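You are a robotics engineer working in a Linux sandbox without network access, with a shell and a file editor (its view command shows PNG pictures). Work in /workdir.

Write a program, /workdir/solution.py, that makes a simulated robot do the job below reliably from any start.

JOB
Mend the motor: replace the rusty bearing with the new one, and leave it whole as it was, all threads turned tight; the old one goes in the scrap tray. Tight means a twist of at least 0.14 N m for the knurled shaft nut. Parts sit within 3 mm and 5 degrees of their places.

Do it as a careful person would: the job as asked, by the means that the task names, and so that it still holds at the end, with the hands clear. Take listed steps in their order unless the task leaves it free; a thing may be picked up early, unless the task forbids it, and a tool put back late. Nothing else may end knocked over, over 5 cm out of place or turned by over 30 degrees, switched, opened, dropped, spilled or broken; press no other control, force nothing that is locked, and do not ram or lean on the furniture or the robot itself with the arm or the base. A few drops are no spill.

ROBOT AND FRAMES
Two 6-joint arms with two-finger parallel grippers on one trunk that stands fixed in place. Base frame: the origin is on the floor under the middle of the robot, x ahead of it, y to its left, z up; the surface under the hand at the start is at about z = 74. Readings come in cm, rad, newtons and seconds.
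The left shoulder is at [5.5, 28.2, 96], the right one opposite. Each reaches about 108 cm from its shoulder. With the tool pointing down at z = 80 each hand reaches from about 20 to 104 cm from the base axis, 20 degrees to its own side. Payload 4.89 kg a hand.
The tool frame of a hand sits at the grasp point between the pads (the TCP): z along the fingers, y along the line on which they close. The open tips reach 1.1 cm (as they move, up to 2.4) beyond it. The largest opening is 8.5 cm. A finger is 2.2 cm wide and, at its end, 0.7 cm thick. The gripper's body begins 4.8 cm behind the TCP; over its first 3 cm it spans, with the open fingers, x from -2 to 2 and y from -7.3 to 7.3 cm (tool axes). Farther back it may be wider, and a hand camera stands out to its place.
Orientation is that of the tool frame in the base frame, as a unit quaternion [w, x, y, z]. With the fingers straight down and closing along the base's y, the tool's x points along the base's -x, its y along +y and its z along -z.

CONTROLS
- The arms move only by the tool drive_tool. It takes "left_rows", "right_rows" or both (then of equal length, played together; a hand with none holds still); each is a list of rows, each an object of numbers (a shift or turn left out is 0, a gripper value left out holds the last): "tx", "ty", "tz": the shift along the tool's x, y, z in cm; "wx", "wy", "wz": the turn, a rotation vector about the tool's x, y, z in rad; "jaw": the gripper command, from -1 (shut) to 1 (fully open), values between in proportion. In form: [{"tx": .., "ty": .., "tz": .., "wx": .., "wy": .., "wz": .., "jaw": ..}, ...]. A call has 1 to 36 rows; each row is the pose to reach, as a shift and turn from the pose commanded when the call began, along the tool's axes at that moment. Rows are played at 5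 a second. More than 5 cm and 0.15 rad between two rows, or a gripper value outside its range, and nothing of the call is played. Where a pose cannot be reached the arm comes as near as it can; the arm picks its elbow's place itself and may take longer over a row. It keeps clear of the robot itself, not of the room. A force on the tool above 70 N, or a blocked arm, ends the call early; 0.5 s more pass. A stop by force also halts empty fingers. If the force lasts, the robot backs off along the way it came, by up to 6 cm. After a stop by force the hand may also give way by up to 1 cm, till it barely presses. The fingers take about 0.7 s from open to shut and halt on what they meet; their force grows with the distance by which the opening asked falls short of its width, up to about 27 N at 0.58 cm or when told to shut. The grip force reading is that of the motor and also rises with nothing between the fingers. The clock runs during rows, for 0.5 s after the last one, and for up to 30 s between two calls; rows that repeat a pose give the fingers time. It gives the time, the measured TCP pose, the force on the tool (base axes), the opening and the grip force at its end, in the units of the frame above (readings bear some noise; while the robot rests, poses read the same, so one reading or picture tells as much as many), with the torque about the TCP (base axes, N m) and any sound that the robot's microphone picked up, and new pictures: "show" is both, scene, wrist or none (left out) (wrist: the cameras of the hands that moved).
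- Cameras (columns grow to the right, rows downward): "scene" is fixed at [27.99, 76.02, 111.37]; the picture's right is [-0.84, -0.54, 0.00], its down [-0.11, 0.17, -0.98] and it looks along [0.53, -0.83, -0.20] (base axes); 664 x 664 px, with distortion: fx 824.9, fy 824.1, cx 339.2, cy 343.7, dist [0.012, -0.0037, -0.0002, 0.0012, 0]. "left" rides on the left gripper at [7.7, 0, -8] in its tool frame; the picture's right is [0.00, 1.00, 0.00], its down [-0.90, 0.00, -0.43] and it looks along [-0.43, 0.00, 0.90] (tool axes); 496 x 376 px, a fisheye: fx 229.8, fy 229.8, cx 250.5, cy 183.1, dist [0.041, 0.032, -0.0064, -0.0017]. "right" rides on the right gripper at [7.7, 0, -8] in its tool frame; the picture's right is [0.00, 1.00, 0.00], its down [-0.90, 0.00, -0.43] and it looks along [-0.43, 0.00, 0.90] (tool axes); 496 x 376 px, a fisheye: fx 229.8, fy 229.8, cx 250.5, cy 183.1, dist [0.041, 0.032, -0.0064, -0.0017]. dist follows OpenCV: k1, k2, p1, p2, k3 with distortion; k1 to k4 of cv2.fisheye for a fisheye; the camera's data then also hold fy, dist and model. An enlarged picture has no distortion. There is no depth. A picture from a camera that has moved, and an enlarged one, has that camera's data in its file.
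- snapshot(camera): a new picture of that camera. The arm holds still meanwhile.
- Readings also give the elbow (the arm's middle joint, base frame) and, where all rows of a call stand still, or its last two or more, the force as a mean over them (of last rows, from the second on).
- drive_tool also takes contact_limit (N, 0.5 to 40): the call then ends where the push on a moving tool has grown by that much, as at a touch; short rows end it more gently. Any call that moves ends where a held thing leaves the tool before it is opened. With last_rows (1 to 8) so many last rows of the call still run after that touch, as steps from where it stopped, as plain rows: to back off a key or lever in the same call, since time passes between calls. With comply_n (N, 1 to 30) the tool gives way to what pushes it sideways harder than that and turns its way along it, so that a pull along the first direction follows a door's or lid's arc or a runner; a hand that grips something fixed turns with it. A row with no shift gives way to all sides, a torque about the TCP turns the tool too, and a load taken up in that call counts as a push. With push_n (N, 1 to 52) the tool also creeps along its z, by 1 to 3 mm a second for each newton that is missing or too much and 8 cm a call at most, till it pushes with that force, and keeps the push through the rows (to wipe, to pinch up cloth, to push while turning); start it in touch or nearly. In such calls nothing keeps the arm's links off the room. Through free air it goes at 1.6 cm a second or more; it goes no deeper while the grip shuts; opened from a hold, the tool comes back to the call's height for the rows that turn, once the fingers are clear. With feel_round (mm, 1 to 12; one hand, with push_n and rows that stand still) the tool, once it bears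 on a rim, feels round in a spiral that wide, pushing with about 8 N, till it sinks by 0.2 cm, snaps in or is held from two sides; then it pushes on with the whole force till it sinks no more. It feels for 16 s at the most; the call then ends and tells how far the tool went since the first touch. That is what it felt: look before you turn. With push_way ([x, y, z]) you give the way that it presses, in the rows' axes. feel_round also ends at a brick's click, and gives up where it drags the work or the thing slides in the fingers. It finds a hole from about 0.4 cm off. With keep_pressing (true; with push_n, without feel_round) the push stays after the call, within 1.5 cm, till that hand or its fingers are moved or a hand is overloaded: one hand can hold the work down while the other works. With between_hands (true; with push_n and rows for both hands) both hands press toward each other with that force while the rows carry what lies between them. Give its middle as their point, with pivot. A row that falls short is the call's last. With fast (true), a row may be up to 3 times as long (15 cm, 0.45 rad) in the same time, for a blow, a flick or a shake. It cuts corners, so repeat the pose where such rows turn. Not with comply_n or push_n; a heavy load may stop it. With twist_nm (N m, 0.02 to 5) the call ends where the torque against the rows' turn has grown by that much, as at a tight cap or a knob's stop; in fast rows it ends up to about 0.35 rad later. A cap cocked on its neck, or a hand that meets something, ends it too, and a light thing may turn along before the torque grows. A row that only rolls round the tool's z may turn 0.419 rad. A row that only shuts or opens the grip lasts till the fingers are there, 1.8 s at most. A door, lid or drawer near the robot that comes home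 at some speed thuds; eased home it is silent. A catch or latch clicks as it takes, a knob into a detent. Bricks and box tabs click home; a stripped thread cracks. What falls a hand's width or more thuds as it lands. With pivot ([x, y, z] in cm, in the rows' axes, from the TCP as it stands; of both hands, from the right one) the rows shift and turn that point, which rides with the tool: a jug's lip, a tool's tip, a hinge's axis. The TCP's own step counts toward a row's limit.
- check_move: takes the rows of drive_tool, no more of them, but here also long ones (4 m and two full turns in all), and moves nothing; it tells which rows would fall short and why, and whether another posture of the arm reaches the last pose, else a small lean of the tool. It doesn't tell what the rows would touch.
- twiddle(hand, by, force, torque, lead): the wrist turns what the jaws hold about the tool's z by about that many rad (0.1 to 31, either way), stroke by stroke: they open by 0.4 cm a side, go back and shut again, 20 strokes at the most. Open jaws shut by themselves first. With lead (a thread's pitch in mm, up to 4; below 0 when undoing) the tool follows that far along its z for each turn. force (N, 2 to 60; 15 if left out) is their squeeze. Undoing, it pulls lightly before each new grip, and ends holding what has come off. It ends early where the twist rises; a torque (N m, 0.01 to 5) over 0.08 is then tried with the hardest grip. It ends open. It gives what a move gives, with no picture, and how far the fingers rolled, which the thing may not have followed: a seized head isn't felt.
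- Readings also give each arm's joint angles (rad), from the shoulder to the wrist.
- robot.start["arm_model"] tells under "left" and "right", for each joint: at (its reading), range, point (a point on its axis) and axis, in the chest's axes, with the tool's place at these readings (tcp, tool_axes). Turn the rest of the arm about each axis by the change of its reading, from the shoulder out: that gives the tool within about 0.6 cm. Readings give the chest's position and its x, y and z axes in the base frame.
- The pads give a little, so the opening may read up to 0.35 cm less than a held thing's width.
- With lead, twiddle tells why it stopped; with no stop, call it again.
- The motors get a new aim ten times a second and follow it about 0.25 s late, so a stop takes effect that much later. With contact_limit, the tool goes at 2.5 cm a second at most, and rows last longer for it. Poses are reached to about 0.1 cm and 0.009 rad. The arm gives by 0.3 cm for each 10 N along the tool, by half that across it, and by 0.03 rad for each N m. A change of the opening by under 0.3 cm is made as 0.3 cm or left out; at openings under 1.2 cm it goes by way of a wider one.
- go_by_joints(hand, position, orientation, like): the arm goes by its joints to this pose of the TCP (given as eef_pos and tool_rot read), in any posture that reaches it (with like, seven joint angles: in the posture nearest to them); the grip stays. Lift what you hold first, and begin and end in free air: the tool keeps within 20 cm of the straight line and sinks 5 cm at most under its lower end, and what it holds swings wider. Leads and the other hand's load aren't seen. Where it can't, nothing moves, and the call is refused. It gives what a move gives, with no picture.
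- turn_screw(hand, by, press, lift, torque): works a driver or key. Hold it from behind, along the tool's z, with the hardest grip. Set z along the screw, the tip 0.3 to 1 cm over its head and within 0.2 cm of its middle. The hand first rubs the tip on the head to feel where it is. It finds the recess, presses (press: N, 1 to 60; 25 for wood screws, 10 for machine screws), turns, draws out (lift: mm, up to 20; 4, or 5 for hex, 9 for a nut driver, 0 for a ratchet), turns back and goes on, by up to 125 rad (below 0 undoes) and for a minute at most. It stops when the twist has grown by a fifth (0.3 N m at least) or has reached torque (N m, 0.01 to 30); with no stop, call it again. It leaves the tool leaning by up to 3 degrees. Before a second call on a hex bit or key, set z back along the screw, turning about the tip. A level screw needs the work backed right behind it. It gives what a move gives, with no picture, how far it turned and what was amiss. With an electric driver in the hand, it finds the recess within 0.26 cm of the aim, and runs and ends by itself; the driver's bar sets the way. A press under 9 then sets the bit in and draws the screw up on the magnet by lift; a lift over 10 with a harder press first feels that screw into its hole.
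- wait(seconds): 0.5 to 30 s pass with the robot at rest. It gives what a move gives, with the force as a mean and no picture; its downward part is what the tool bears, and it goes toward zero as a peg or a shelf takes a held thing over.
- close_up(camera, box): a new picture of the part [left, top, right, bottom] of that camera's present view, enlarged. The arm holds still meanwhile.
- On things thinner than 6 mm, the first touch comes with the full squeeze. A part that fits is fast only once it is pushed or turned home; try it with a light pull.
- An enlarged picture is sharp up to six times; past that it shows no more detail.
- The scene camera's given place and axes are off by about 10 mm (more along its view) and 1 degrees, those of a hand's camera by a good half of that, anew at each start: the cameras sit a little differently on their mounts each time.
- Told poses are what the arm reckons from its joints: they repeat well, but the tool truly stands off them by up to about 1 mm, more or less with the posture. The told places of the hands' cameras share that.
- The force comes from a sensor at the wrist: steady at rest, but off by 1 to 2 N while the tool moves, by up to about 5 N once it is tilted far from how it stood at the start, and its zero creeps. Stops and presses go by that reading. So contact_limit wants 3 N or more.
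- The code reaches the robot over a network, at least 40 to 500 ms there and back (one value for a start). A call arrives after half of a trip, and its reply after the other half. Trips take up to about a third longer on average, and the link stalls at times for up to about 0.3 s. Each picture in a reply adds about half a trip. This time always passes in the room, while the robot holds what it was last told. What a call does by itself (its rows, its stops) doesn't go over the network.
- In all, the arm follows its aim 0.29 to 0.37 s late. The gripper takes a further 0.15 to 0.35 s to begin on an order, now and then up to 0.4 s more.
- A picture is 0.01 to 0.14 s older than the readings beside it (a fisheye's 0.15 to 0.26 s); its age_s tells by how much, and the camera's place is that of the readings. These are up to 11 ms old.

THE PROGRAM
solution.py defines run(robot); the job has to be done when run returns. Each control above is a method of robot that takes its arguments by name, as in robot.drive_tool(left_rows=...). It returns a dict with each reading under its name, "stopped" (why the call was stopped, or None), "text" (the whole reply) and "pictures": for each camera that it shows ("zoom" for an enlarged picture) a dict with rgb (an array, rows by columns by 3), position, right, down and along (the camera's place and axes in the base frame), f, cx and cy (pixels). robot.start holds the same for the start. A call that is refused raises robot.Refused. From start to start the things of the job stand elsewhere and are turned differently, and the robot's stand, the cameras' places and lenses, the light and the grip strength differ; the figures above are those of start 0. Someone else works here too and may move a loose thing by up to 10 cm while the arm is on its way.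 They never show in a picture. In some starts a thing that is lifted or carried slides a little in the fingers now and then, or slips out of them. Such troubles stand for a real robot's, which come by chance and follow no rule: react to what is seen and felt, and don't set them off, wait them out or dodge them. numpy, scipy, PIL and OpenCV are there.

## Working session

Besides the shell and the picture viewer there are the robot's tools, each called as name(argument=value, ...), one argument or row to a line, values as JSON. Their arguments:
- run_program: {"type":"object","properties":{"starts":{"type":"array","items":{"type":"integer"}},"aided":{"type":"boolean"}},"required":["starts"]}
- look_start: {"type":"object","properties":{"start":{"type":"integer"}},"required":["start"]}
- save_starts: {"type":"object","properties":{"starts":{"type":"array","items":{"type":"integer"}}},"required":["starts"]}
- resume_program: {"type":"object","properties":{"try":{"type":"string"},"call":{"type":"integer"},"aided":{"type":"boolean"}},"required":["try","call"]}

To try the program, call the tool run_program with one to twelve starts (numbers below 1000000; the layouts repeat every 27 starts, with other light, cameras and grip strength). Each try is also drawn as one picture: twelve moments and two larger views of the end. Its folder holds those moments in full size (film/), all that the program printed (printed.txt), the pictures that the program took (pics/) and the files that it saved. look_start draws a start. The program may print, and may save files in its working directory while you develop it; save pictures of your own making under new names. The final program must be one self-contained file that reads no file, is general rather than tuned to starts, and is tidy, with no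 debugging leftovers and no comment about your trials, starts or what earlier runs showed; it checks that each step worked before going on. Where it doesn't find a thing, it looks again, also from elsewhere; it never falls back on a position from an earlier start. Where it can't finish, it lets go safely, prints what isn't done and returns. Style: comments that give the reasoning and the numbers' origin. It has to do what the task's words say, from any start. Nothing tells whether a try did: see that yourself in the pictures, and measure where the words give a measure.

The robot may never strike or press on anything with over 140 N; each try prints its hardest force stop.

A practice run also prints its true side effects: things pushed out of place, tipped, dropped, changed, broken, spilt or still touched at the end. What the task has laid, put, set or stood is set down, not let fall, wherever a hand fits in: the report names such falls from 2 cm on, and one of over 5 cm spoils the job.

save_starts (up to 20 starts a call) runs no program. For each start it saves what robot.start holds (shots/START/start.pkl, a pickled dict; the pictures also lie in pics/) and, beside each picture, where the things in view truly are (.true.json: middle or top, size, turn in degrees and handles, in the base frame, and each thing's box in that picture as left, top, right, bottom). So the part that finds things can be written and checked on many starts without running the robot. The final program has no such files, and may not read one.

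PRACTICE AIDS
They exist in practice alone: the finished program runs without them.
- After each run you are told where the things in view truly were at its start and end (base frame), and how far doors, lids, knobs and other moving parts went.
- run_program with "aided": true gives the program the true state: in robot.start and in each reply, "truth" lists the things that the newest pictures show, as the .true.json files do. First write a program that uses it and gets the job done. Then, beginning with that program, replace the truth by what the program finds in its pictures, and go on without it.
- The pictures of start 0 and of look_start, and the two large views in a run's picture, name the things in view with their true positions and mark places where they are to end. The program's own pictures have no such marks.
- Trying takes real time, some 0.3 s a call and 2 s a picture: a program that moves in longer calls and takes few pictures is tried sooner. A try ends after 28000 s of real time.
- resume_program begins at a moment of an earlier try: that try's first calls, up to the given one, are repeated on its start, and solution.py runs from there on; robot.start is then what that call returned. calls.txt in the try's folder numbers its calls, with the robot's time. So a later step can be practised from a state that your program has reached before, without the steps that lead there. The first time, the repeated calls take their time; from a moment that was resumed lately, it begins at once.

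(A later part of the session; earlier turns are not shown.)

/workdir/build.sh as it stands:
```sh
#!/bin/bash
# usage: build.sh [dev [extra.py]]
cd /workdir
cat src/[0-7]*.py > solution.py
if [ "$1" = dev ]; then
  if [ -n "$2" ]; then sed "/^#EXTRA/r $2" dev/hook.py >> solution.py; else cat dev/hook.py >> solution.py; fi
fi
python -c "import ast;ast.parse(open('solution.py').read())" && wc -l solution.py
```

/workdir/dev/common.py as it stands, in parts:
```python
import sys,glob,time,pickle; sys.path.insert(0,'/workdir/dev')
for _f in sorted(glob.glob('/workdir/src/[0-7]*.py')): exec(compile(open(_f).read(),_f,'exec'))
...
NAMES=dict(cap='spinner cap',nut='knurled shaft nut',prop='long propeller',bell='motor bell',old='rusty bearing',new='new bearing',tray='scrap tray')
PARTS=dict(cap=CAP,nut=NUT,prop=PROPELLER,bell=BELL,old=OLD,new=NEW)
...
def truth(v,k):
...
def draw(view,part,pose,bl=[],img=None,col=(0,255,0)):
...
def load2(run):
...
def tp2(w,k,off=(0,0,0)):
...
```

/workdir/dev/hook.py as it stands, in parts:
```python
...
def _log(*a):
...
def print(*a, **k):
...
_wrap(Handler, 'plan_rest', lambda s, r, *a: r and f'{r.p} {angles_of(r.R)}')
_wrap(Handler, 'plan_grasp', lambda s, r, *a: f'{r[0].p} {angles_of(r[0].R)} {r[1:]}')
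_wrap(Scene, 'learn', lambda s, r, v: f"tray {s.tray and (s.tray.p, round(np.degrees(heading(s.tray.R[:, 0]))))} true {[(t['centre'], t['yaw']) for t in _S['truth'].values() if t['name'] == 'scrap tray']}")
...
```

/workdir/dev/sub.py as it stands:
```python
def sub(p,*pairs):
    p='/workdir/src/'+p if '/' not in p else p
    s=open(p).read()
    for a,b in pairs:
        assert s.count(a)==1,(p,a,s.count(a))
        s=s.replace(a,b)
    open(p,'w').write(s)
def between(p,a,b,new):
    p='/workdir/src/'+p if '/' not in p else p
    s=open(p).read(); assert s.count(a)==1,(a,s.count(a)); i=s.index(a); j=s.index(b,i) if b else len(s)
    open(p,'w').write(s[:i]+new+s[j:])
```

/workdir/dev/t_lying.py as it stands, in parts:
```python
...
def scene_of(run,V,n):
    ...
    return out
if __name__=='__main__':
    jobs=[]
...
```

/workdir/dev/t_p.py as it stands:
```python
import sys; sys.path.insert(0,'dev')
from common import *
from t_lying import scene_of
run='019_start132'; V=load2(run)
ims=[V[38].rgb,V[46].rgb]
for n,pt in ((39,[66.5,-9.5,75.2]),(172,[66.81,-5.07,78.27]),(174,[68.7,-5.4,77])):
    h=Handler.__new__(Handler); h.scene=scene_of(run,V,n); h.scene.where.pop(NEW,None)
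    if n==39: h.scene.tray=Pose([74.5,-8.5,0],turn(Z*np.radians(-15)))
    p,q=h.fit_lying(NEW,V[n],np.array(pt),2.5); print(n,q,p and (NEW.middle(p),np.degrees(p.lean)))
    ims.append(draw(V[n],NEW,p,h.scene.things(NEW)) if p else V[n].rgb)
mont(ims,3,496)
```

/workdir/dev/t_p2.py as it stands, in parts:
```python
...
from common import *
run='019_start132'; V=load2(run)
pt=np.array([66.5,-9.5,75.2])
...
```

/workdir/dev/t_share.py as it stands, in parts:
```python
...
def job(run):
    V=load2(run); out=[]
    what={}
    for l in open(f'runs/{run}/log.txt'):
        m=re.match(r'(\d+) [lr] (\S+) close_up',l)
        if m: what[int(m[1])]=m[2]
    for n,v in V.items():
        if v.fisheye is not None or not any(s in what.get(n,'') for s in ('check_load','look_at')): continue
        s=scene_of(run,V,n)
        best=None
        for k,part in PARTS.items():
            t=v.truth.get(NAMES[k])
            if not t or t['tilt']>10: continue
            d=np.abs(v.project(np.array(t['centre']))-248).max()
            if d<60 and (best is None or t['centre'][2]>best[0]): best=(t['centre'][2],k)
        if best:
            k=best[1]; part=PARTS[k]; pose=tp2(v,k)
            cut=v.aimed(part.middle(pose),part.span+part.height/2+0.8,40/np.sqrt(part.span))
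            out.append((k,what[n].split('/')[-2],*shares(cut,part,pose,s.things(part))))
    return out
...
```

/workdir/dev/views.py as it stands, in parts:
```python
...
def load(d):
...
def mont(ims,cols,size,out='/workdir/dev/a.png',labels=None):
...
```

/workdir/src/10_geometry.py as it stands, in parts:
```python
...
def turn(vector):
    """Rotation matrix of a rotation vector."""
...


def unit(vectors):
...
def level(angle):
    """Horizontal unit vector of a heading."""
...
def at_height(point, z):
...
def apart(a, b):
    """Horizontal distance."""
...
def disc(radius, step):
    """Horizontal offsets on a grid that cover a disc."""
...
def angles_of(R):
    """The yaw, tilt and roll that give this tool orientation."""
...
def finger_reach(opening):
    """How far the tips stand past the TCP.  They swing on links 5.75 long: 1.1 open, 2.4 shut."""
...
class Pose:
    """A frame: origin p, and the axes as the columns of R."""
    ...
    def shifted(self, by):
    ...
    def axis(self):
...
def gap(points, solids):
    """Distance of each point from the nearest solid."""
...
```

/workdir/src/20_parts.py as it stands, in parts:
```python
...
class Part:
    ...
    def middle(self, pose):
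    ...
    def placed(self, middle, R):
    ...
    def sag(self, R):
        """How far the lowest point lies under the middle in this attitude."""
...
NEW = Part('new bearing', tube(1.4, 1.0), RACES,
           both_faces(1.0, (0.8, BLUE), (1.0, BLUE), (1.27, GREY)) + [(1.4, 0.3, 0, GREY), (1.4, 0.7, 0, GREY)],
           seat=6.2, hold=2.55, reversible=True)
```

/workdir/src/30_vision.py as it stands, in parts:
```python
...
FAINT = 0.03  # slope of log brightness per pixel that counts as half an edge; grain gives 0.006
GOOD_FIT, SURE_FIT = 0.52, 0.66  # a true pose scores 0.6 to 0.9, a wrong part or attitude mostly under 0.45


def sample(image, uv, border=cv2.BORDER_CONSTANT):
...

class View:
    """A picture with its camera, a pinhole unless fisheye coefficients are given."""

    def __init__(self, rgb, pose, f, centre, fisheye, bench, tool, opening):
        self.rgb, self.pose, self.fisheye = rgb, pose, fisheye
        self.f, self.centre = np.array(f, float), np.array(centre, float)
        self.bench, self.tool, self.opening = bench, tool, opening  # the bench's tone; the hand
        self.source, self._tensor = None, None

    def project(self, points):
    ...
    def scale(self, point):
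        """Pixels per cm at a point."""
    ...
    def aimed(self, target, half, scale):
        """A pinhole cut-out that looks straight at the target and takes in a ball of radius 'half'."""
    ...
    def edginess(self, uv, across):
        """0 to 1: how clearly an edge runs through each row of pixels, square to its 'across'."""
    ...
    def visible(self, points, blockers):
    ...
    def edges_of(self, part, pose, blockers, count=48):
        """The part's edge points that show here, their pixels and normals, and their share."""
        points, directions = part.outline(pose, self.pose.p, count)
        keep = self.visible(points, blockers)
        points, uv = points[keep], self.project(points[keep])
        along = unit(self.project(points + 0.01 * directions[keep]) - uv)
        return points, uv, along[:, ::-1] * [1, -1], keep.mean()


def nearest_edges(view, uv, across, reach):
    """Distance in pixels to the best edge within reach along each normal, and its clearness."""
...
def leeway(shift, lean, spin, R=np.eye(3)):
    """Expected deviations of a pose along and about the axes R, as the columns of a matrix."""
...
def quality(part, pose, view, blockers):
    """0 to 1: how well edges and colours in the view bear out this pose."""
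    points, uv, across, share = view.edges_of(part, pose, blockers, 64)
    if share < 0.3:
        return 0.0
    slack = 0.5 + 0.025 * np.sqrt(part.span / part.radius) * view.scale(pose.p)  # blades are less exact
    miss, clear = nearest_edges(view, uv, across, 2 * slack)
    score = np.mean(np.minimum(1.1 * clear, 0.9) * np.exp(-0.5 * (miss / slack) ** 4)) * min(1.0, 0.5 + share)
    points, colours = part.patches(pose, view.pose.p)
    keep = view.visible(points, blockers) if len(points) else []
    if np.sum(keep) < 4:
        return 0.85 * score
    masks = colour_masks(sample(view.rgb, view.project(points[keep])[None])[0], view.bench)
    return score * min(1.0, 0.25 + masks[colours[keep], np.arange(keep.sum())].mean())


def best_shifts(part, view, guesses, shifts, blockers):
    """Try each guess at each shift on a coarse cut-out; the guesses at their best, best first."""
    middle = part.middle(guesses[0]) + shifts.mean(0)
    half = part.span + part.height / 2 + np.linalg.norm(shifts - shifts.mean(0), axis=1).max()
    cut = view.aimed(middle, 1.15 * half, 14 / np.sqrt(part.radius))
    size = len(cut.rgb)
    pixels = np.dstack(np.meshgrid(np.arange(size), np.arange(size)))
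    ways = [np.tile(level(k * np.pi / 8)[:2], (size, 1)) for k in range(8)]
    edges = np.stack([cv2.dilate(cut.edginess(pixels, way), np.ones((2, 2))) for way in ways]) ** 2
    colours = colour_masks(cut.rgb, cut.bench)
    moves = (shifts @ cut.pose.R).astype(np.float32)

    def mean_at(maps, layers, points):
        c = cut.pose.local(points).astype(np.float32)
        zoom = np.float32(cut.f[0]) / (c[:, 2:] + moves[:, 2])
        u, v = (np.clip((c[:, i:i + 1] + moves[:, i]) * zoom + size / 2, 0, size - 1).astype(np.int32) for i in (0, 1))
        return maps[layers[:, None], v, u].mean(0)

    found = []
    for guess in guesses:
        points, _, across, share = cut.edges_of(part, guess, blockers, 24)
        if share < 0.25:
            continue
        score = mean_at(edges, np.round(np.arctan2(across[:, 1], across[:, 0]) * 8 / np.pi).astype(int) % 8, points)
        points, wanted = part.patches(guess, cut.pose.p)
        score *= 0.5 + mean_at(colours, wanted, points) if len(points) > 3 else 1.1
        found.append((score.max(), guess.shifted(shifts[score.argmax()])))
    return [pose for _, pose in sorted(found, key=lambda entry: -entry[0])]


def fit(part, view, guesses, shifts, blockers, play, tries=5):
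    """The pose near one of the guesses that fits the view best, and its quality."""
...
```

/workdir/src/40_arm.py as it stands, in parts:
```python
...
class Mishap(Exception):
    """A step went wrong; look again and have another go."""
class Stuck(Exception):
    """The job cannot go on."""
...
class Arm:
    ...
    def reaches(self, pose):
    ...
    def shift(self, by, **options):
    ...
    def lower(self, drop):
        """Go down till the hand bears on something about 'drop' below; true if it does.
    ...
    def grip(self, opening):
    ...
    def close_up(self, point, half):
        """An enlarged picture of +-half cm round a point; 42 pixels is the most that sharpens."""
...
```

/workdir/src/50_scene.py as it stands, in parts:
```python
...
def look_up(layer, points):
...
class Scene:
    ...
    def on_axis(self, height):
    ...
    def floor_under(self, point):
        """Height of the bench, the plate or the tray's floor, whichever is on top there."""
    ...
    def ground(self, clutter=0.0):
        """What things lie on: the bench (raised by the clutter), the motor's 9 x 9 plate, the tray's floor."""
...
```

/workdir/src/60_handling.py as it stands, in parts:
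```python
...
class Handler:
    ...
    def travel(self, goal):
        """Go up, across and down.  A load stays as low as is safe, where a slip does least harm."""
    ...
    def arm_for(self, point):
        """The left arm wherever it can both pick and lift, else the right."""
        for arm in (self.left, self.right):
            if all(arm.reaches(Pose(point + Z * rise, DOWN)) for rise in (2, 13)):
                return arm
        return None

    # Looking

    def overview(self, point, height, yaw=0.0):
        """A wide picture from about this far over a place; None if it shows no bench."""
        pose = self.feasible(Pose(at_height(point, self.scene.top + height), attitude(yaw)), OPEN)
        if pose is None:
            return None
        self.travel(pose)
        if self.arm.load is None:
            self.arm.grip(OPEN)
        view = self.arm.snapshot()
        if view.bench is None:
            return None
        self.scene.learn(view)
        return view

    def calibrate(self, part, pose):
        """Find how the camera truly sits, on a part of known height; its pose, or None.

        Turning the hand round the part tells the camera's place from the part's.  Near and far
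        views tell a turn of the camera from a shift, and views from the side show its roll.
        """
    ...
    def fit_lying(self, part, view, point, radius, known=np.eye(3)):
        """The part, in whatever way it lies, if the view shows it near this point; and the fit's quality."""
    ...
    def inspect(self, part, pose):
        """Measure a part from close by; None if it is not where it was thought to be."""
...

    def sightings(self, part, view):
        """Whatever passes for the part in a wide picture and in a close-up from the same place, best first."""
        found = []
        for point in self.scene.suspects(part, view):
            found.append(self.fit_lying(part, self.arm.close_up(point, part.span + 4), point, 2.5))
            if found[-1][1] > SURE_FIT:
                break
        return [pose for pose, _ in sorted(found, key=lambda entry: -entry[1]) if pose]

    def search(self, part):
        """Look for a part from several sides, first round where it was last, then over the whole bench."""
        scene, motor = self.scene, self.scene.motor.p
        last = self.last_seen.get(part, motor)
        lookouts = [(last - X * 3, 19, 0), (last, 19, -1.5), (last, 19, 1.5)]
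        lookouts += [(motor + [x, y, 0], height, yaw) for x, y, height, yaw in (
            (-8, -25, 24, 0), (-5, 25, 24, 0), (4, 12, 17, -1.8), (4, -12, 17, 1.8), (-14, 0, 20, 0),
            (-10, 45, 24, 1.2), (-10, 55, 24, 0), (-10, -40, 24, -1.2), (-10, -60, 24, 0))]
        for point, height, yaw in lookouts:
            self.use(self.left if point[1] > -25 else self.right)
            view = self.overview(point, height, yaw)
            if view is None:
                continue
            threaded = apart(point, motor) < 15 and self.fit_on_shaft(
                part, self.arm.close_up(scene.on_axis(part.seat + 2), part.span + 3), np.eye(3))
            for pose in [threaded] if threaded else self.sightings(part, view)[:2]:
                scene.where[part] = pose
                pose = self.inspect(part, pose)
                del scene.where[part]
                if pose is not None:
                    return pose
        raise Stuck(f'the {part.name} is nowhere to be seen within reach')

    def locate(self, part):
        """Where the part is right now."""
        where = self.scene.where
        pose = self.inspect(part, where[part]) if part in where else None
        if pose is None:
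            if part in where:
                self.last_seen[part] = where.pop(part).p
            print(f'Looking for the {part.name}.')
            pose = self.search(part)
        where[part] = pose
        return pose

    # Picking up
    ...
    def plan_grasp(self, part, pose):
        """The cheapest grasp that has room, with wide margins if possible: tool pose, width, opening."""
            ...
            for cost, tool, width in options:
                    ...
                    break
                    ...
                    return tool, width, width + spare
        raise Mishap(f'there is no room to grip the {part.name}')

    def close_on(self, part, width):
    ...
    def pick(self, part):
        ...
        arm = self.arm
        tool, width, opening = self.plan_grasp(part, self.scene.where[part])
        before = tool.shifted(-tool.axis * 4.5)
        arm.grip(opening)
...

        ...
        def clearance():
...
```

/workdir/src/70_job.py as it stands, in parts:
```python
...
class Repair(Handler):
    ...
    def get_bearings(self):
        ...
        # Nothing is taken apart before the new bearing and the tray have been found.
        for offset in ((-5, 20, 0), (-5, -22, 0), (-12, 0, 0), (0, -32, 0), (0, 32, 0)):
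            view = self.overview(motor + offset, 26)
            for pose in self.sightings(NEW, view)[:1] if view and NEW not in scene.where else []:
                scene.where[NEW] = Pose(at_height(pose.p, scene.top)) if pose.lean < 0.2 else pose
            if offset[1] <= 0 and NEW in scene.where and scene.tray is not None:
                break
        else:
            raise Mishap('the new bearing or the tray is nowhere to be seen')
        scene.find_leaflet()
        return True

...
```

```bash
cd /workdir; cat > /tmp/e1.py <<'E'
import sys; sys.path.insert(0,'/workdir/dev')
from sub import *
sub('30_vision.py',
("""GOOD_FIT, SURE_FIT = 0.52, 0.66  # a true pose scores 0.6 to 0.9, a wrong part or attitude mostly under 0.45
""","""GOOD_FIT, SURE_FIT = 0.52, 0.66  # a true pose scores 0.6 to 0.9, a wrong part or attitude mostly under 0.45
COMPASS = np.array([level(k * np.pi / 8)[:2] for k in range(8)])  # the directions that edges are sorted into
"""),
("""        keep = self.visible(points, blockers)
        points, uv = points[keep], self.project(points[keep])
        along = unit(self.project(points + 0.01 * directions[keep]) - uv)
        return points, uv, along[:, ::-1] * [1, -1], keep.mean()
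""","""        keep, uv = self.visible(points, blockers), self.project(points)
        across = unit(self.project(points + 0.01 * directions) - uv)[:, ::-1] * [1, -1]
        # Edges that all run one way could be anything's, so the poorest direction limits the share.
        weights = (across @ COMPASS.T) ** 2
        share = min(keep.mean(), 2 * np.min(weights[keep].sum(0) / weights.sum(0)))
        return points[keep], uv[keep], across[keep], share
"""),
("""    ways = [np.tile(level(k * np.pi / 8)[:2], (size, 1)) for k in range(8)]
    edges = np.stack([cv2.dilate(cut.edginess(pixels, way), np.ones((2, 2))) for way in ways]) ** 2
""","""    edges = np.stack([cv2.dilate(cut.edginess(pixels, way[None]), np.ones((2, 2))) for way in COMPASS]) ** 2
"""),
("""        score = mean_at(edges, np.round(np.arctan2(across[:, 1], across[:, 0]) * 8 / np.pi).astype(int) % 8, points)
""","""        score = mean_at(edges, np.abs(across @ COMPASS.T).argmax(1), points)
"""))
sub('60_handling.py',
("""        \"\"\"Whatever passes for the part in a wide picture and in a close-up from the same place, best first.\"\"\"""",
"""        \"\"\"Poses and qualities of what passes for the part in a wide picture and in its close-ups, best first.\"\"\""""),
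("""        return [pose for pose, _ in sorted(found, key=lambda entry: -entry[1]) if pose]
""","""        return sorted((entry for entry in found if entry[0]), key=lambda entry: -entry[1])
"""),
("""    def search(self, part):
        \"\"\"Look for a part from several sides, first round where it was last, then over the whole bench.\"\"\"
""","""    def search(self, part, shun=None):
        \"\"\"Look from several sides, first round where the part was last, then over the whole bench; or None.\"\"\"
        print(f'Looking for the {part.name}.')
"""),
("""            for pose in [threaded] if threaded else self.sightings(part, view)[:2]:
""","""            for pose in [threaded] if threaded else [pose for pose, _ in self.sightings(part, view, shun)[:2]]:
"""),
("""    def sightings(self, part, view):""","""    def sightings(self, part, view, shun=None):"""),
("""            found.append(self.fit_lying(part, self.arm.close_up(point, part.span + 4), point, 2.5))
            if found[-1][1] > SURE_FIT:
                break
        return sorted((entry for entry in found if entry[0]), key=lambda entry: -entry[1])
""","""            pose, score = self.fit_lying(part, self.arm.close_up(point, part.span + 4), point, 2.5)
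            if pose is not None and (shun is None or apart(pose.p, shun) > 5):
                found.append((pose, score))
                if score > SURE_FIT:
                    break
        return sorted(found, key=lambda entry: -entry[1])
"""),
("""        raise Stuck(f'the {part.name} is nowhere to be seen within reach')
""","""        return None
"""),
("""        where = self.scene.where
        pose = self.inspect(part, where[part]) if part in where else None
        if pose is None:
            if part in where:
                self.last_seen[part] = where.pop(part).p
            print(f'Looking for the {part.name}.')
            pose = self.search(part)
        where[part] = pose
        return pose
""","""        where, pose = self.scene.where, None
        if part in where and len(self.missed) % 4 == 3:  # what cannot be gripped may be a look-alike
            doubted = where.pop(part)
            where[part] = self.search(part, doubted.p) or doubted
        if part in where:
            pose = self.inspect(part, where[part])
            self.last_seen[part] = where.pop(part).p
        pose = pose or self.search(part)
        if pose is None:
            raise Stuck(f'the {part.name} is nowhere to be seen within reach')
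        where[part] = pose
        return pose
"""),
("""with wide margins if possible: tool pose, width, opening.\"\"\"""","""with wide margins if possible: (tool pose, width, opening) or None.\"\"\""""),
("""        raise Mishap(f'there is no room to grip the {part.name}')
""","""        return None

    def drag(self, part):
        \"\"\"Press the shut fingertips on a part that lies in a tight spot, and draw it into the open.\"\"\"
        arm, scene = self.arm, self.scene
        pose, things = scene.where[part], scene.things(part)
        hull, top = pose(part.hull()), part.middle(pose) + Z * part.sag(pose.R)
        way = max((level(k * np.pi / 8) * 3.5 for k in range(16)), key=lambda way: (
            sum(gap(hull + way * share, things).min() for share in (0.2, 0.6, 1)) + min(look_up(scene.inland, top + way), 5)))
        path = [Z * 4, Z * 2, 0 * Z, way / 2, way]
        tools = [Pose(top + way * 0.1 - R[:, 2] * finger_reach(0), R)
                 for R in (attitude(yaw, tilt) for yaw in YAWS for tilt in (0, -0.3, 0.3, 0.6))]
        room = [min(arm.clearance(tool, 0, things, path).min(), 0.6) - arm.reaches(tool) * tool.axis[2] for tool in tools]
        tool = tools[np.argmax(room)]
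        self.missed.append(tool)
        if arm.reaches(tool) and arm.clearance(tool, 0, things, path).min() > 0:
            arm.grip(0)
            self.travel(tool.shifted(Z * 2))
            if arm.lower(2) and abs(arm.pose.p[2] - tool.p[2]) < 0.6:
                arm.shift(way, step=0.5, push_n=4, push_way=(-arm.pose.R[2]).tolist())
                scene.where[part] = pose.shifted(way)
            arm.shift(Z * 3)
"""),
("""        tool, width, opening = self.plan_grasp(part, self.scene.where[part])
""","""        grasp = self.plan_grasp(part, self.scene.where[part])
        if grasp is None:
            self.drag(part)
            raise Mishap(f'there was no room to grip the {part.name}')
        tool, width, opening = grasp
"""))
sub('70_job.py',
("""        for offset in ((-5, 20, 0), (-5, -22, 0), (-12, 0, 0), (0, -32, 0), (0, 32, 0)):
            view = self.overview(motor + offset, 26)
            for pose in self.sightings(NEW, view)[:1] if view and NEW not in scene.where else []:
                scene.where[NEW] = Pose(at_height(pose.p, scene.top)) if pose.lean < 0.2 else pose
            if offset[1] <= 0 and NEW in scene.where and scene.tray is not None:
                break
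        else:
            raise Mishap('the new bearing or the tray is nowhere to be seen')
""","""        new, best = None, 0.0
        for offset in ((-5, 20, 0), (-5, -22, 0), (-12, 0, 0), (0, -32, 0), (0, 32, 0)):
            view = self.overview(motor + offset, 26)
            if view is not None and best < SURE_FIT:
                new, best = max([(new, best)] + self.sightings(NEW, view), key=lambda entry: entry[1])
            if offset[1] <= 0 and best > SURE_FIT and scene.tray is not None:
                break
        if new is None or scene.tray is None:
            raise Mishap('the new bearing or the tray is nowhere to be seen')
        scene.where[NEW] = Pose(at_height(new.p, scene.top)) if new.lean < 0.2 else new
"""))
sub('/workdir/dev/hook.py',("""lambda s, r, *a: f'{r[0].p} {angles_of(r[0].R)} {r[1:]}')""","""lambda s, r, *a: r and f'{r[0].p} {angles_of(r[0].R)} {r[1:]}')"""))
E
python /tmp/e1.py; python dev/t_p.py; time python dev/t_lying.py 019 018 > /tmp/ly_new.txt; wc -l /tmp/ly_new.txt; grep -c None /tmp/ly_new.txt; cut -c1-170 /tmp/ly_new.txt | head -70
```

```text
39 0.5702085952304085 (array([66.83, -5.25, 78.08]), np.float64(69.14311304274791))
172 0.7360160091482084 (array([66.04, -5.97, 78.06]), np.float64(56.32381633976532))
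174 0.52 None
32 /tmp/ly_new.txt
0
018_start111 136 nut tilt 90 z 75.4 sc 46 q [0.15, 0.65] lean 90 err [-0.04 -0.04  0.1 ]
018_start111 138 nut tilt 90 z 75.4 sc 57 q [0.23, 0.75] lean 91 err [-0.02 -0.03  0.12]
018_start111 140 nut tilt 90 z 75.4 sc 59 q [0.16, 0.69] lean 91 err [-0.02 -0.19  0.23]
018_start118 226 new tilt 90 z 75.3 sc 35 q [0.07, 0.65, 0.55] lean 89 err [-0.09  0.05  0.11]
018_start118 238 new tilt 90 z 75.3 sc 45 q [0.07, 0.8] lean 90 err [-0.18  0.14 -0.05]
018_start118 240 new tilt 90 z 75.3 sc 45 q [0.15, 0.71] lean 89 err [-0.2   0.05 -0.46]
018_start118 242 new tilt 90 z 75.3 sc 49 q [0.12, 0.67] lean 88 err [-0.    0.01 -0.42]
018_start118 245 new tilt 90 z 75.3 sc 49 q [0.11, 0.8] lean 89 err [-0.05  0.07 -0.37]
018_start118 247 new tilt 90 z 75.3 sc 49 q [0.06, 0.79] lean 90 err [-0.16  0.01 -0.26]
018_start118 249 new tilt 90 z 75.3 sc 62 q [0.34, 0.87] lean 89 err [-0.03  0.04  0.13]
018_start118 251 new tilt 90 z 75.3 sc 62 q [0.07, 0.72] lean 87 err [0.02 0.03 0.05]
018_start118 253 new tilt 90 z 75.3 sc 62 q [0.09, 0.75] lean 88 err [0.02 0.01 0.07]
018_start118 255 new tilt 90 z 75.3 sc 62 q [0.35, 0.87] lean 89 err [-0.04  0.03  0.14]
018_start118 257 new tilt 90 z 75.3 sc 62 q [0.07, 0.72] lean 88 err [-0.03  0.03  0.12]
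018_start118 259 new tilt 90 z 75.3 sc 62 q [0.34, 0.86] lean 89 err [-0.03  0.04  0.16]
018_start118 261 new tilt 90 z 75.3 sc 62 q [0.08, 0.73] lean 87 err [0.   0.02 0.07]
018_start118 263 new tilt 90 z 75.3 sc 62 q [0.24, 0.87] lean 89 err [-0.05  0.01  0.13]
018_start119 120 nut tilt 180 z 74.7 sc 39 q [0.87] lean 1 err [ 0.02  0.01 -0.31]
018_start119 122 nut tilt 180 z 74.7 sc 59 q [0.73] lean 180 err [ 0.03 -0.   -0.  ]
018_start119 124 nut tilt 180 z 74.7 sc 57 q [0.7] lean 180 err [ 0.04  0.01 -0.05]
018_start119 138 nut tilt 90 z 75.4 sc 58 q [0.23, 0.72] lean 91 err [ 0.05 -0.11  0.15]
018_start119 140 nut tilt 90 z 75.4 sc 57 q [0.1, 0.7] lean 90 err [-0.02 -0.01  0.13]
019_start134 223 nut tilt 180 z 74.7 sc 44 q [0.7] lean 179 err [ 0.05  0.01 -0.03]
019_start134 225 nut tilt 180 z 74.7 sc 57 q [0.7] lean 179 err [0.01 0.   0.01]
019_start134 227 nut tilt 180 z 74.7 sc 58 q [0.68] lean 179 err [-0.02 -0.02  0.  ]
019_start134 244 nut tilt 90 z 75.4 sc 58 q [0.15, 0.73] lean 91 err [-0.03 -0.15  0.15]
019_start134 246 nut tilt 90 z 75.4 sc 57 q [0.16, 0.64] lean 90 err [-0.23 -0.46  0.22]
019_start134 271 nut tilt 90 z 75.4 sc 44 q [0.18, 0.59] lean 89 err [-0.09  0.04  0.34]
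019_start134 278 nut tilt 90 z 75.4 sc 57 q [0.3, 0.75] lean 89 err [-0.11 -0.01  0.14]
019_start134 280 nut tilt 90 z 75.4 sc 59 q [0.2, 0.65] lean 89 err [-0.04 -0.14  0.25]
019_start134 294 nut tilt 90 z 75.4 sc 56 q [0.28, 0.65] lean 89 err [-0.16  0.01  0.06]
019_start134 296 nut tilt 90 z 75.4 sc 57 q [0.15, 0.66] lean 90 err [-0.15  0.16  0.16]
real	0m17.302s
user	0m30.862s
sys	0m0.541s
```

```bash
cd /workdir; sed -i 's/^ims=\[V\[38\].rgb,V\[46\].rgb\]/ims=[]/' dev/t_p.py; python dev/t_p.py
```

```text
39 0.5702085952304085 (array([66.83, -5.25, 78.08]), np.float64(69.14311304274791))
172 0.7360160091482084 (array([66.04, -5.97, 78.06]), np.float64(56.32381633976532))
174 0.52 None
```

View /workdir/dev/a.png

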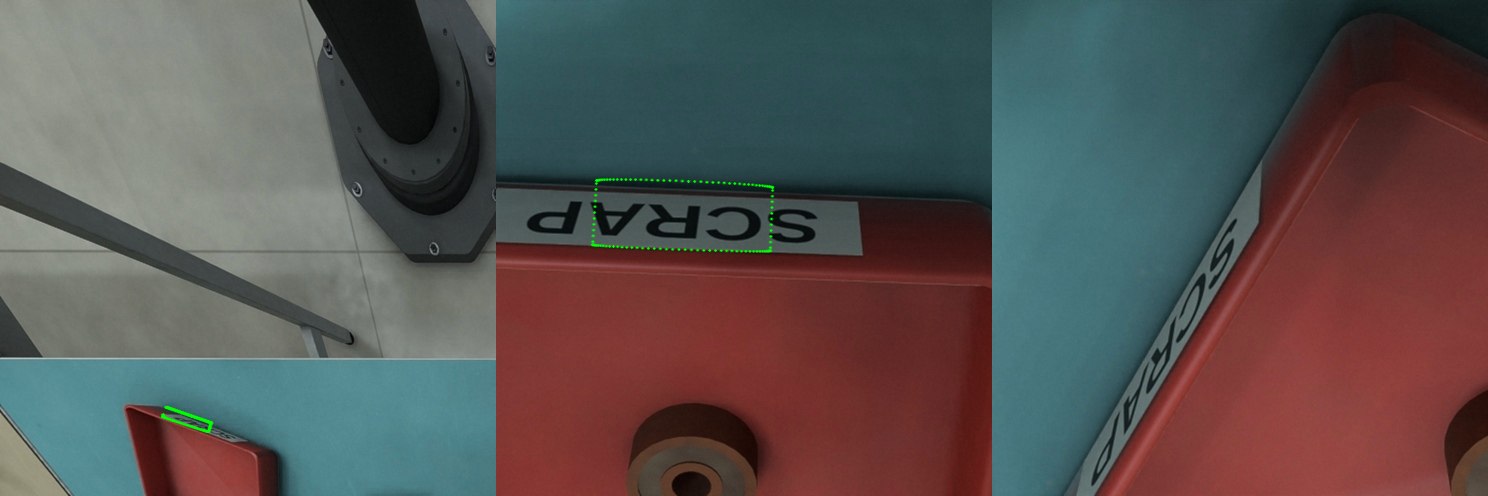

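```bash
cd /workdir; cat > dev/t_dir.py <<'E'
import sys; sys.path.insert(0,'dev')
from common import *
import common as C
from t_lying import scene_of
from concurrent.futures import ProcessPoolExecutor
import re
def scores(part,pose,view,blockers):
    points, uv, across, share = view.edges_of(part, pose, blockers, 64)
    slack = 0.5 + 0.025 * np.sqrt(part.span / part.radius) * view.scale(pose.p)
    miss, clear = nearest_edges(view, uv, across, 2 * slack)
    m=np.minimum(1.1 * clear, 0.9) * np.exp(-0.5 * (miss / slack) ** 4)
    o=[m.mean()]
    for p in (2,4,8):
        w=(across@COMPASS.T)**p; o.append((m@w/w.sum(0)).min()/m.mean())
    return o
def job(run):
    V=load2(run); out=[]
    what={}
    for l in open(f'runs/{run}/log.txt'):
        m=re.match(r'(\d+) [lr] (\S+) close_up',l)
        if m: what[int(m[1])]=m[2]
    for n,v in V.items():
        if v.fisheye is not None or not any(s in what.get(n,'') for s in ('check_load','look_at','sightings')): continue
        s=scene_of(run,V,n)
        best=None
        for k,part in PARTS.items():
            t=v.truth.get(NAMES[k])
            if not t: continue
            d=np.abs(v.project(np.array(t['centre']))-248).max()
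            if d<60 and (best is None or t['centre'][2]>best[0]): best=(t['centre'][2],k,t['tilt'])
        if best:
            k=best[1]; part=PARTS[k]; pose=tp2(v,k); bl=s.things(part)
            if best[2]>10:
                if 'check_load' in what[n]: continue
                h=Handler.__new__(Handler); h.scene=s
                pose,q=h.fit_lying(part,v,part.middle(pose),1)
                if pose is None: continue
            else:
                pose,q=fit(part,v,[pose],disc(0.3,0.1),bl,leeway(0.3,0.03,0.05))
                if q<0.5: continue
            cut=v.aimed(part.middle(pose),part.span+part.height/2+0.8,40/np.sqrt(part.span))
            out.append((k+('-tilt' if best[2]>10 else ''),what[n].split('/')[-2],*scores(part,pose,cut,bl)))
    return out
if __name__=='__main__':
    run='019_start132'; V=load2(run)
    for n,pt in ((39,[66.5,-9.5,75.2]),(172,[66.81,-5.07,78.27])):
        h=Handler.__new__(Handler); h.scene=scene_of(run,V,n); h.scene.where.pop(NEW,None)
        if n==39: h.scene.tray=Pose([74.5,-8.5,0],turn(Z*np.radians(-15)))
        p,q=h.fit_lying(NEW,V[n],np.array(pt),2.5)
        if p: print('phantom',q,np.array(scores(NEW,p,V[n].aimed(NEW.middle(p),2.7,34),h.scene.things(NEW))))
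    runs=[d.split('/')[-1] for d in sorted(glob.glob('runs/01[789]*'))]
    with ProcessPoolExecutor(2) as ex: R=sum(ex.map(job,runs),[])
    for key in sorted({r[:2] for r in R}):
        a=np.array([r[2:] for r in R if r[:2]==key]); print(key,len(a),*[np.percentile(a[:,i],[0,10,50]) for i in range(4)])
E
time python dev/t_dir.py
```

```text
phantom 0.5702085952304085 [0.57 0.41 0.22 0.17]
phantom 0.7360160091482084 [0.73 0.21 0.17 0.17]
('bell', 'check_load') 41 [0.78 0.79 0.82] [0.95 0.97 0.98] [0.92 0.95 0.98] [0.87 0.93 0.96]
('bell', 'look_at') 69 [0.75 0.78 0.81] [0.93 0.95 0.96] [0.9  0.92 0.94] [0.86 0.88 0.91]
('bell', 'sightings') 5 [0.74 0.76 0.81] [0.93 0.93 0.94] [0.9  0.9  0.91] [0.85 0.86 0.88]
('bell-tilt', 'look_at') 4 [0.56 0.62 0.75] [0.93 0.93 0.95] [0.84 0.86 0.93] [0.67 0.73 0.9 ]
('bell-tilt', 'sightings') 1 [0.81 0.81 0.81] [0.96 0.96 0.96] [0.94 0.94 0.94] [0.93 0.93 0.93]
('cap', 'check_load') 38 [0.67 0.72 0.78] [0.87 0.94 0.96] [0.83 0.9  0.93] [0.78 0.85 0.9 ]
('cap', 'look_at') 111 [0.68 0.84 0.89] [0.62 0.97 1.  ] [0.52 0.96 0.99] [0.44 0.93 0.99]
('cap', 'sightings') 19 [0.8  0.84 0.86] [0.95 0.95 0.98] [0.92 0.93 0.98] [0.89 0.9  0.97]
('cap-tilt', 'look_at') 2 [0.86 0.86 0.87] [0.97 0.97 0.98] [0.96 0.96 0.98] [0.94 0.95 0.97]
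('cap-tilt', 'sightings') 1 [0.86 0.86 0.86] [0.99 0.99 0.99] [0.98 0.98 0.98] [0.96 0.96 0.96]
('new', 'check_load') 19 [0.8  0.8  0.82] [0.97 0.97 0.98] [0.96 0.96 0.98] [0.95 0.95 0.97]
('new', 'look_at') 45 [0.81 0.83 0.85] [0.97 0.97 0.98] [0.96 0.96 0.98] [0.95 0.96 0.97]
('new', 'sightings') 40 [0.68 0.7  0.82] [0.88 0.95 0.98] [0.83 0.93 0.97] [0.75 0.89 0.96]
('new-tilt', 'look_at') 28 [0.71 0.73 0.85] [0.92 0.93 0.98] [0.88 0.89 0.97] [0.72 0.73 0.96]
('new-tilt', 'sightings') 2 [0.65 0.66 0.73] [0.95 0.96 0.96] [0.94 0.94 0.95] [0.93 0.93 0.94]
('nut', 'check_load') 41 [0.69 0.72 0.76] [0.94 0.96 0.98] [0.91 0.93 0.97] [0.87 0.9  0.95]
('nut', 'look_at') 118 [0.65 0.74 0.78] [0.92 0.95 0.96] [0.9  0.92 0.95] [0.85 0.9  0.93]
('nut', 'sightings') 9 [0.78 0.78 0.82] [0.93 0.93 0.97] [0.89 0.92 0.95] [0.85 0.89 0.93]
('nut-tilt', 'look_at') 24 [0.64 0.65 0.7 ] [0.85 0.87 0.94] [0.79 0.83 0.92] [0.65 0.77 0.88]
('nut-tilt', 'sightings') 7 [0.6  0.63 0.7 ] [0.92 0.93 0.94] [0.86 0.89 0.92] [0.78 0.8  0.9 ]
('old', 'check_load') 14 [0.67 0.69 0.71] [0.91 0.92 0.96] [0.87 0.89 0.94] [0.83 0.85 0.92]
('old', 'look_at') 26 [0.61 0.63 0.65] [0.92 0.94 0.96] [0.9  0.92 0.95] [0.87 0.91 0.94]
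('old', 'sightings') 9 [0.56 0.57 0.73] [0.93 0.93 0.94] [0.9  0.9  0.92] [0.87 0.87 0.9 ]
('old-tilt', 'look_at') 4 [0.75 0.76 0.81] [0.97 0.98 0.99] [0.97 0.97 0.99] [0.96 0.96 0.98]
('old-tilt', 'sightings') 8 [0.56 0.59 0.76] [0.89 0.9  0.94] [0.85 0.86 0.91] [0.83 0.84 0.88]
('prop', 'check_load') 38 [0.69 0.71 0.76] [0.8  0.82 0.89] [0.73 0.79 0.88] [0.67 0.75 0.85]
('prop', 'look_at') 88 [0.65 0.69 0.74] [0.78 0.84 0.89] [0.72 0.79 0.85] [0.7  0.76 0.82]
('prop', 'sightings') 6 [0.65 0.66 0.69] [0.88 0.89 0.96] [0.85 0.86 0.94] [0.83 0.85 0.91]
('prop-tilt', 'look_at') 11 [0.65 0.66 0.73] [0.84 0.87 0.9 ] [0.8  0.82 0.88] [0.78 0.79 0.86]
('prop-tilt', 'sightings') 2 [0.68 0.68 0.69] [0.92 0.93 0.95] [0.91 0.92 0.94] [0.86 0.87 0.91]
real	1m18.223s
user	2m29.218s
sys	0m1.143s
```

```bash
cd /workdir; cat > /tmp/e2.py <<'E'
import sys; sys.path.insert(0,'/workdir/dev')
from sub import *
sub('30_vision.py',
("""        # Edges that all run one way could be anything's, so the poorest direction limits the share.
        weights = (across @ COMPASS.T) ** 2
        share = min(keep.mean(), 2 * np.min(weights[keep].sum(0) / weights.sum(0)))
        return points[keep], uv[keep], across[keep], share
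""","""        return points[keep], uv[keep], across[keep], all_round(keep, across, 2)
"""),
("""class View:
""","""def all_round(values, across, allowance):
    \"\"\"The mean of a value over edge points, held down by the direction that does worst: edges
    that all run one way could be anything's.  For a true pose that is 0.8 of the mean or more.\"\"\"
    weights = (across @ COMPASS.T) ** 2
    return min(np.mean(values), allowance * np.min(values @ weights / np.maximum(weights.sum(0), 1e-9)))


class View:
"""),
("""    score = np.mean(np.minimum(1.1 * clear, 0.9) * np.exp(-0.5 * (miss / slack) ** 4)) * min(1.0, 0.5 + share)
""","""    matched = np.minimum(1.1 * clear, 0.9) * np.exp(-0.5 * (miss / slack) ** 4)
    score = all_round(matched, across, 1.2) * min(1.0, 0.5 + share)
"""))
E
python /tmp/e2.py; python dev/t_p.py; cat > dev/t_phantom.py <<'E'
import sys; sys.path.insert(0,'dev')
from common import *
from t_lying import scene_of
from concurrent.futures import ProcessPoolExecutor
import re
def job(run):
    V=load2(run); out=[]; what={}
    for l in open(f'runs/{run}/log.txt'):
        m=re.match(r'(\d+) [lr] (\S+) close_up',l)
        if m: what[int(m[1])]=m[2]
    ns=[n for n,v in V.items() if v.fisheye is None and 'sightings' in what.get(n,'')]
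    for n in ns[::max(1,len(ns)//8)]:
        v=V[n]; ray=unit(np.r_[(248-v.centre)/v.f,1])@v.pose.R.T
        if ray[2]>-0.3: continue
        pt=v.pose.p+ray*(75.2-v.pose.p[2])/ray[2]
        for k in ('nut','new','old','cap'):
            part=PARTS[k]; h=Handler.__new__(Handler); h.scene=scene_of(run,V,n); h.scene.where.pop(part,None)
            pose,q=h.fit_lying(part,v,pt,2.5)
            if pose is None: out.append(None); continue
            t=v.truth.get(NAMES[k])
            if t and np.linalg.norm(part.middle(pose)-t['centre'])<2: continue
            cut=v.aimed(part.middle(pose),4,40)
            out.append((f"{run[-3:]} {n} {k} q{q:.2f} l{np.degrees(pose.lean):.0f} z{part.middle(pose)[2]:.0f}",draw(cut,part,pose,h.scene.things(part))))
    return out
if __name__=='__main__':
    runs=[d.split('/')[-1] for d in sorted(glob.glob('runs/01[6789]*'))]
    with ProcessPoolExecutor(2) as ex: R=sum(ex.map(job,runs),[])
    print(len(R)); R=[r for r in R if r]; print(len(R)); print([r[0] for r in R])
    mont([r[1] for r in R[:40]],8,200,labels=[r[0] for r in R])
E
time timeout 560 python dev/t_phantom.py
```

```text
39 0.52 None
172 0.52 None
174 0.52 None
511
5
['113 38 cap q0.66 l68 z83', '116 39 cap q0.79 l58 z83', '116 40 cap q0.56 l71 z76', '132 43 cap q0.79 l58 z83', '137 178 nut q0.52 l4 z74']
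real	5m57.878s
user	11m30.536s
sys	0m0.699s
```

View /workdir/dev/a.png

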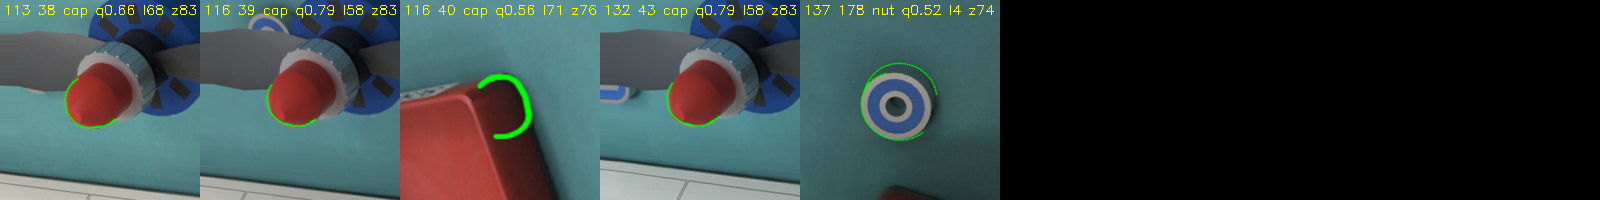

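```bash
cd /workdir; cat > dev/t_drag.py <<'E'
import sys; sys.path.insert(0,'dev')
from common import *
class R: pass
def make(start=0):
    r=R(); r.start=pickle.load(open(f'shots/{start}/start.pkl','rb')); return Repair(r)
h=make(); s=h.scene; s.motor=Pose([85.5,12.5,0]); s.leaflet=Pose([93,12.5,0]); s.tray=Pose([76,-8,0],turn(Z*0.3)); s.inland[:]=10
rng=np.random.default_rng(int(sys.argv[2]) if len(sys.argv)>2 else 0)
def drop(part,xy,R):
    for z in np.arange(90,73,-0.1):
        pose=part.placed(np.r_[xy,z],R); H=pose(part.hull())
        if gap(H,s.ground()+s.things()).min()<0.06: return pose
a=h.arm
a.grip=lambda w: None
def tr(p): a.pose=p
h.travel=tr
def lo(d): a.pose=a.pose.shifted(-Z*d); return True
a.lower=lo; a.shift=lambda *x,**k: True
for key in sys.argv[1].split(','):
    part=PARTS[key]; N=0; tot=0; res=[]
    while N<60:
        xy=np.array([rng.uniform(68,94),rng.uniform(-16,22)])
        R=turn(Z*rng.uniform(0,6.3))@turn(Y*(rng.choice([0,np.pi/2,np.pi]) if key!='prop' else 0))
        if gap(np.r_[xy,75.2][None],s.things())[0]>part.span+0.8: continue
        pose=drop(part,xy,R); low=part.middle(pose)[2]-part.sag(R)-74
        if low>0.95 or abs(low-(s.floor_under(pose.p)-74))>0.15: continue
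        N+=1; s.where={part:pose}; h.missed=[]; k=0; p0=pose
        while k<3 and h.plan_grasp(part,s.where[part]) is None:
            old=s.where[part]; t=time.time(); h.drag(part); k+=1
            if s.where[part] is old: k=9
        res.append(k)
        if k: print(key,k,np.round(part.middle(p0)-s.on_axis(0),1),'lean',round(np.degrees(p0.lean)),'moved',s.where[part].p-p0.p,angles_of(h.missed[0].R),round(time.time()-t,1))
        s.where={}
    print(key,np.bincount(res))
E
(timeout 500 python dev/t_drag.py nut,cap,bell 1 > /tmp/d1.txt &  timeout 500 python dev/t_drag.py new,prop 2 > /tmp/d2.txt; wait); cat /tmp/d1.txt /tmp/d2.txt
```

```text
nut 1 [-14.9 -27.5   1.5] lean 90 moved [-3.23 -1.34  0.  ] [-2.5  0.3  0. ] 0.1
nut 1 [ -7.  -15.1   1.1] lean 180 moved [-1.34 -3.23  0.  ] [-2.5  0.   0. ] 0.2
nut [58  2]
cap 1 [ -4.4 -23.5   1.6] lean 0 moved [-2.47  2.47  0.  ] [-2.5  0.   0. ] 0.1
cap 1 [-15.4 -17.7   1.6] lean 0 moved [ 3.23 -1.34  0.  ] [-1.25  0.    0.  ] 0.1
cap 1 [-14.6 -17.    1.6] lean 180 moved [ 2.47 -2.47  0.  ] [0.25 0.   0.  ] 0.1
cap 1 [ 6.5 -6.   1.1] lean 90 moved [-2.47 -2.47  0.  ] [-0.5 -0.3  0. ] 0.3
cap 1 [  0.3 -23.3   1.1] lean 90 moved [3.23 1.34 0.  ] [-1.25 -0.3   0.  ] 0.3
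cap 1 [ -3.6 -27.    1.1] lean 90 moved [ 1.34 -3.23  0.  ] [ 0.25 -0.3   0.  ] 0.1
cap 1 [ -6.6 -15.1   1.6] lean 0 moved [-1.34 -3.23  0.  ] [-2.5  0.   0. ] 0.3
cap 1 [-17.3 -24.2   1.1] lean 90 moved [-3.23 -1.34  0.  ] [-2.5  0.   0. ] 0.1
cap [52  8]
bell 1 [-13.6 -18.7   2.2] lean 180 moved [ 3.23 -1.34  0.  ] [-2.5  0.   0. ] 0.1
bell 1 [  6.7 -25.    1.8] lean 0 moved [-1.34 -3.23  0.  ] [2.25 0.6  0.  ] 1.8
bell 1 [  7.  -26.2   1.8] lean 0 moved [-1.34 -3.23  0.  ] [2.25 0.6  0.  ] 2.4
bell [57  3]
new 9 [ 6.3 -0.5  1.4] lean 90 moved [0. 0. 0.] [0.5 0.  0. ] 0.1
new 1 [-11.3 -25.6   0.9] lean 180 moved [1.34 3.23 0.  ] [-2.  0.  0.] 0.1
new 1 [  6.1 -19.5   0.5] lean 180 moved [-3.5  0.   0. ] [-0.75 -0.3  -0.  ] 1.1
new 9 [  7.8 -24.8   0.5] lean 180 moved [0. 0. 0.] [-2.5  0.6  0. ] 0.1
new 1 [5.9 5.  1.4] lean 90 moved [-2.47  2.47  0.  ] [-0.75 -0.3  -0.  ] 0.1
new 1 [-14.6 -20.2   1.8] lean 90 moved [3.5 0.  0. ] [-1.5  0.   0. ] 0.1
new 1 [-14.1 -17.1   0.9] lean 180 moved [ 2.47 -2.47  0.  ] [-1.25  0.    0.  ] 0.1
new 1 [6.1 8.  0.5] lean 180 moved [-3.23  1.34  0.  ] [-0.75 -0.3  -0.  ] 0.1
new 1 [-12.6 -25.    0.9] lean 180 moved [2.47 2.47 0.  ] [-2.5  0.   0. ] 0.1
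new [51  7  0  0  0  0  0  0  0  2]
prop 9 [  7.6 -27.6   0.7] lean 0 moved [0. 0. 0.] [2.25 0.6  0.  ] 0.1
prop 9 [  7.1 -27.8   0.6] lean 0 moved [ 0.  -3.5  0. ] [2.25 0.6  0.  ] 0.1
prop 9 [  6.2 -27.4   0.6] lean 0 moved [ 0. -7.  0.] [2.25 0.6  0.  ] 0.1
prop [57  0  0  0  0  0  0  0  0  3]
```

```bash
cd /workdir; cat > /tmp/e3.py <<'E'
import sys; sys.path.insert(0,'/workdir/dev')
from sub import *
between('60_handling.py',"        way = max((level(k * np.pi / 8) * 3.5","            arm.grip(0)\n",'''
        def openness(way):
            gaps = [gap(hull + way * share, things).min() for share in (0.2, 0.6, 1)]
            return sum(gaps) + min(look_up(scene.inland, top + way), 5)

        def room(tool):
            path = [Z * 4, Z * 2, Z * 0, way / 2, way]
            return min(arm.clearance(tool, 0, things, path).min(), 0.5) if arm.reaches(tool) else -1

        way = max((level(k * np.pi / 8) * 3.5 for k in range(16)), key=openness)
        stances = [attitude(yaw, tilt) for tilt in (0, -0.3, 0.3, 0.6) for yaw in sorted(YAWS, key=abs)]
        tool = max((Pose(top + way / 10 - R[:, 2] * finger_reach(0), R) for R in stances), key=room)
        self.missed.append(tool)
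        if room(tool) > 0:
''')
E
python /tmp/e3.py; cat > dev/x_drag.py <<'E'
_pg = Handler.plan_grasp
_DR = set()
def _plan_grasp(self, part, pose):
    if part not in _DR:
        _DR.add(part); _log('>>>> FORCED DRAG', part.name); return None
    return _pg(self, part, pose)
Handler.plan_grasp = _plan_grasp
E
./build.sh dev dev/x_drag.py; sed -n '/def drag/,/def close_on/p' src/60_handling.py
```

```text
1864 solution.py
    def drag(self, part):
        """Press the shut fingertips on a part that lies in a tight spot, and draw it into the open."""
        arm, scene = self.arm, self.scene
        pose, things = scene.where[part], scene.things(part)
        hull, top = pose(part.hull()), part.middle(pose) + Z * part.sag(pose.R)

        def openness(way):
            gaps = [gap(hull + way * share, things).min() for share in (0.2, 0.6, 1)]
            return sum(gaps) + min(look_up(scene.inland, top + way), 5)

        def room(tool):
            path = [Z * 4, Z * 2, Z * 0, way / 2, way]
            return min(arm.clearance(tool, 0, things, path).min(), 0.5) if arm.reaches(tool) else -1

        way = max((level(k * np.pi / 8) * 3.5 for k in range(16)), key=openness)
        stances = [attitude(yaw, tilt) for tilt in (0, -0.3, 0.3, 0.6) for yaw in sorted(YAWS, key=abs)]
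        tool = max((Pose(top + way / 10 - R[:, 2] * finger_reach(0), R) for R in stances), key=room)
        self.missed.append(tool)
        if room(tool) > 0:
            arm.grip(0)
            self.travel(tool.shifted(Z * 2))
            if arm.lower(2) and abs(arm.pose.p[2] - tool.p[2]) < 0.6:
                arm.shift(way, step=0.5, push_n=4, push_way=(-arm.pose.R[2]).tolist())
                scene.where[part] = pose.shifted(way)
            arm.shift(Z * 3)

    def close_on(self, part, width):
```

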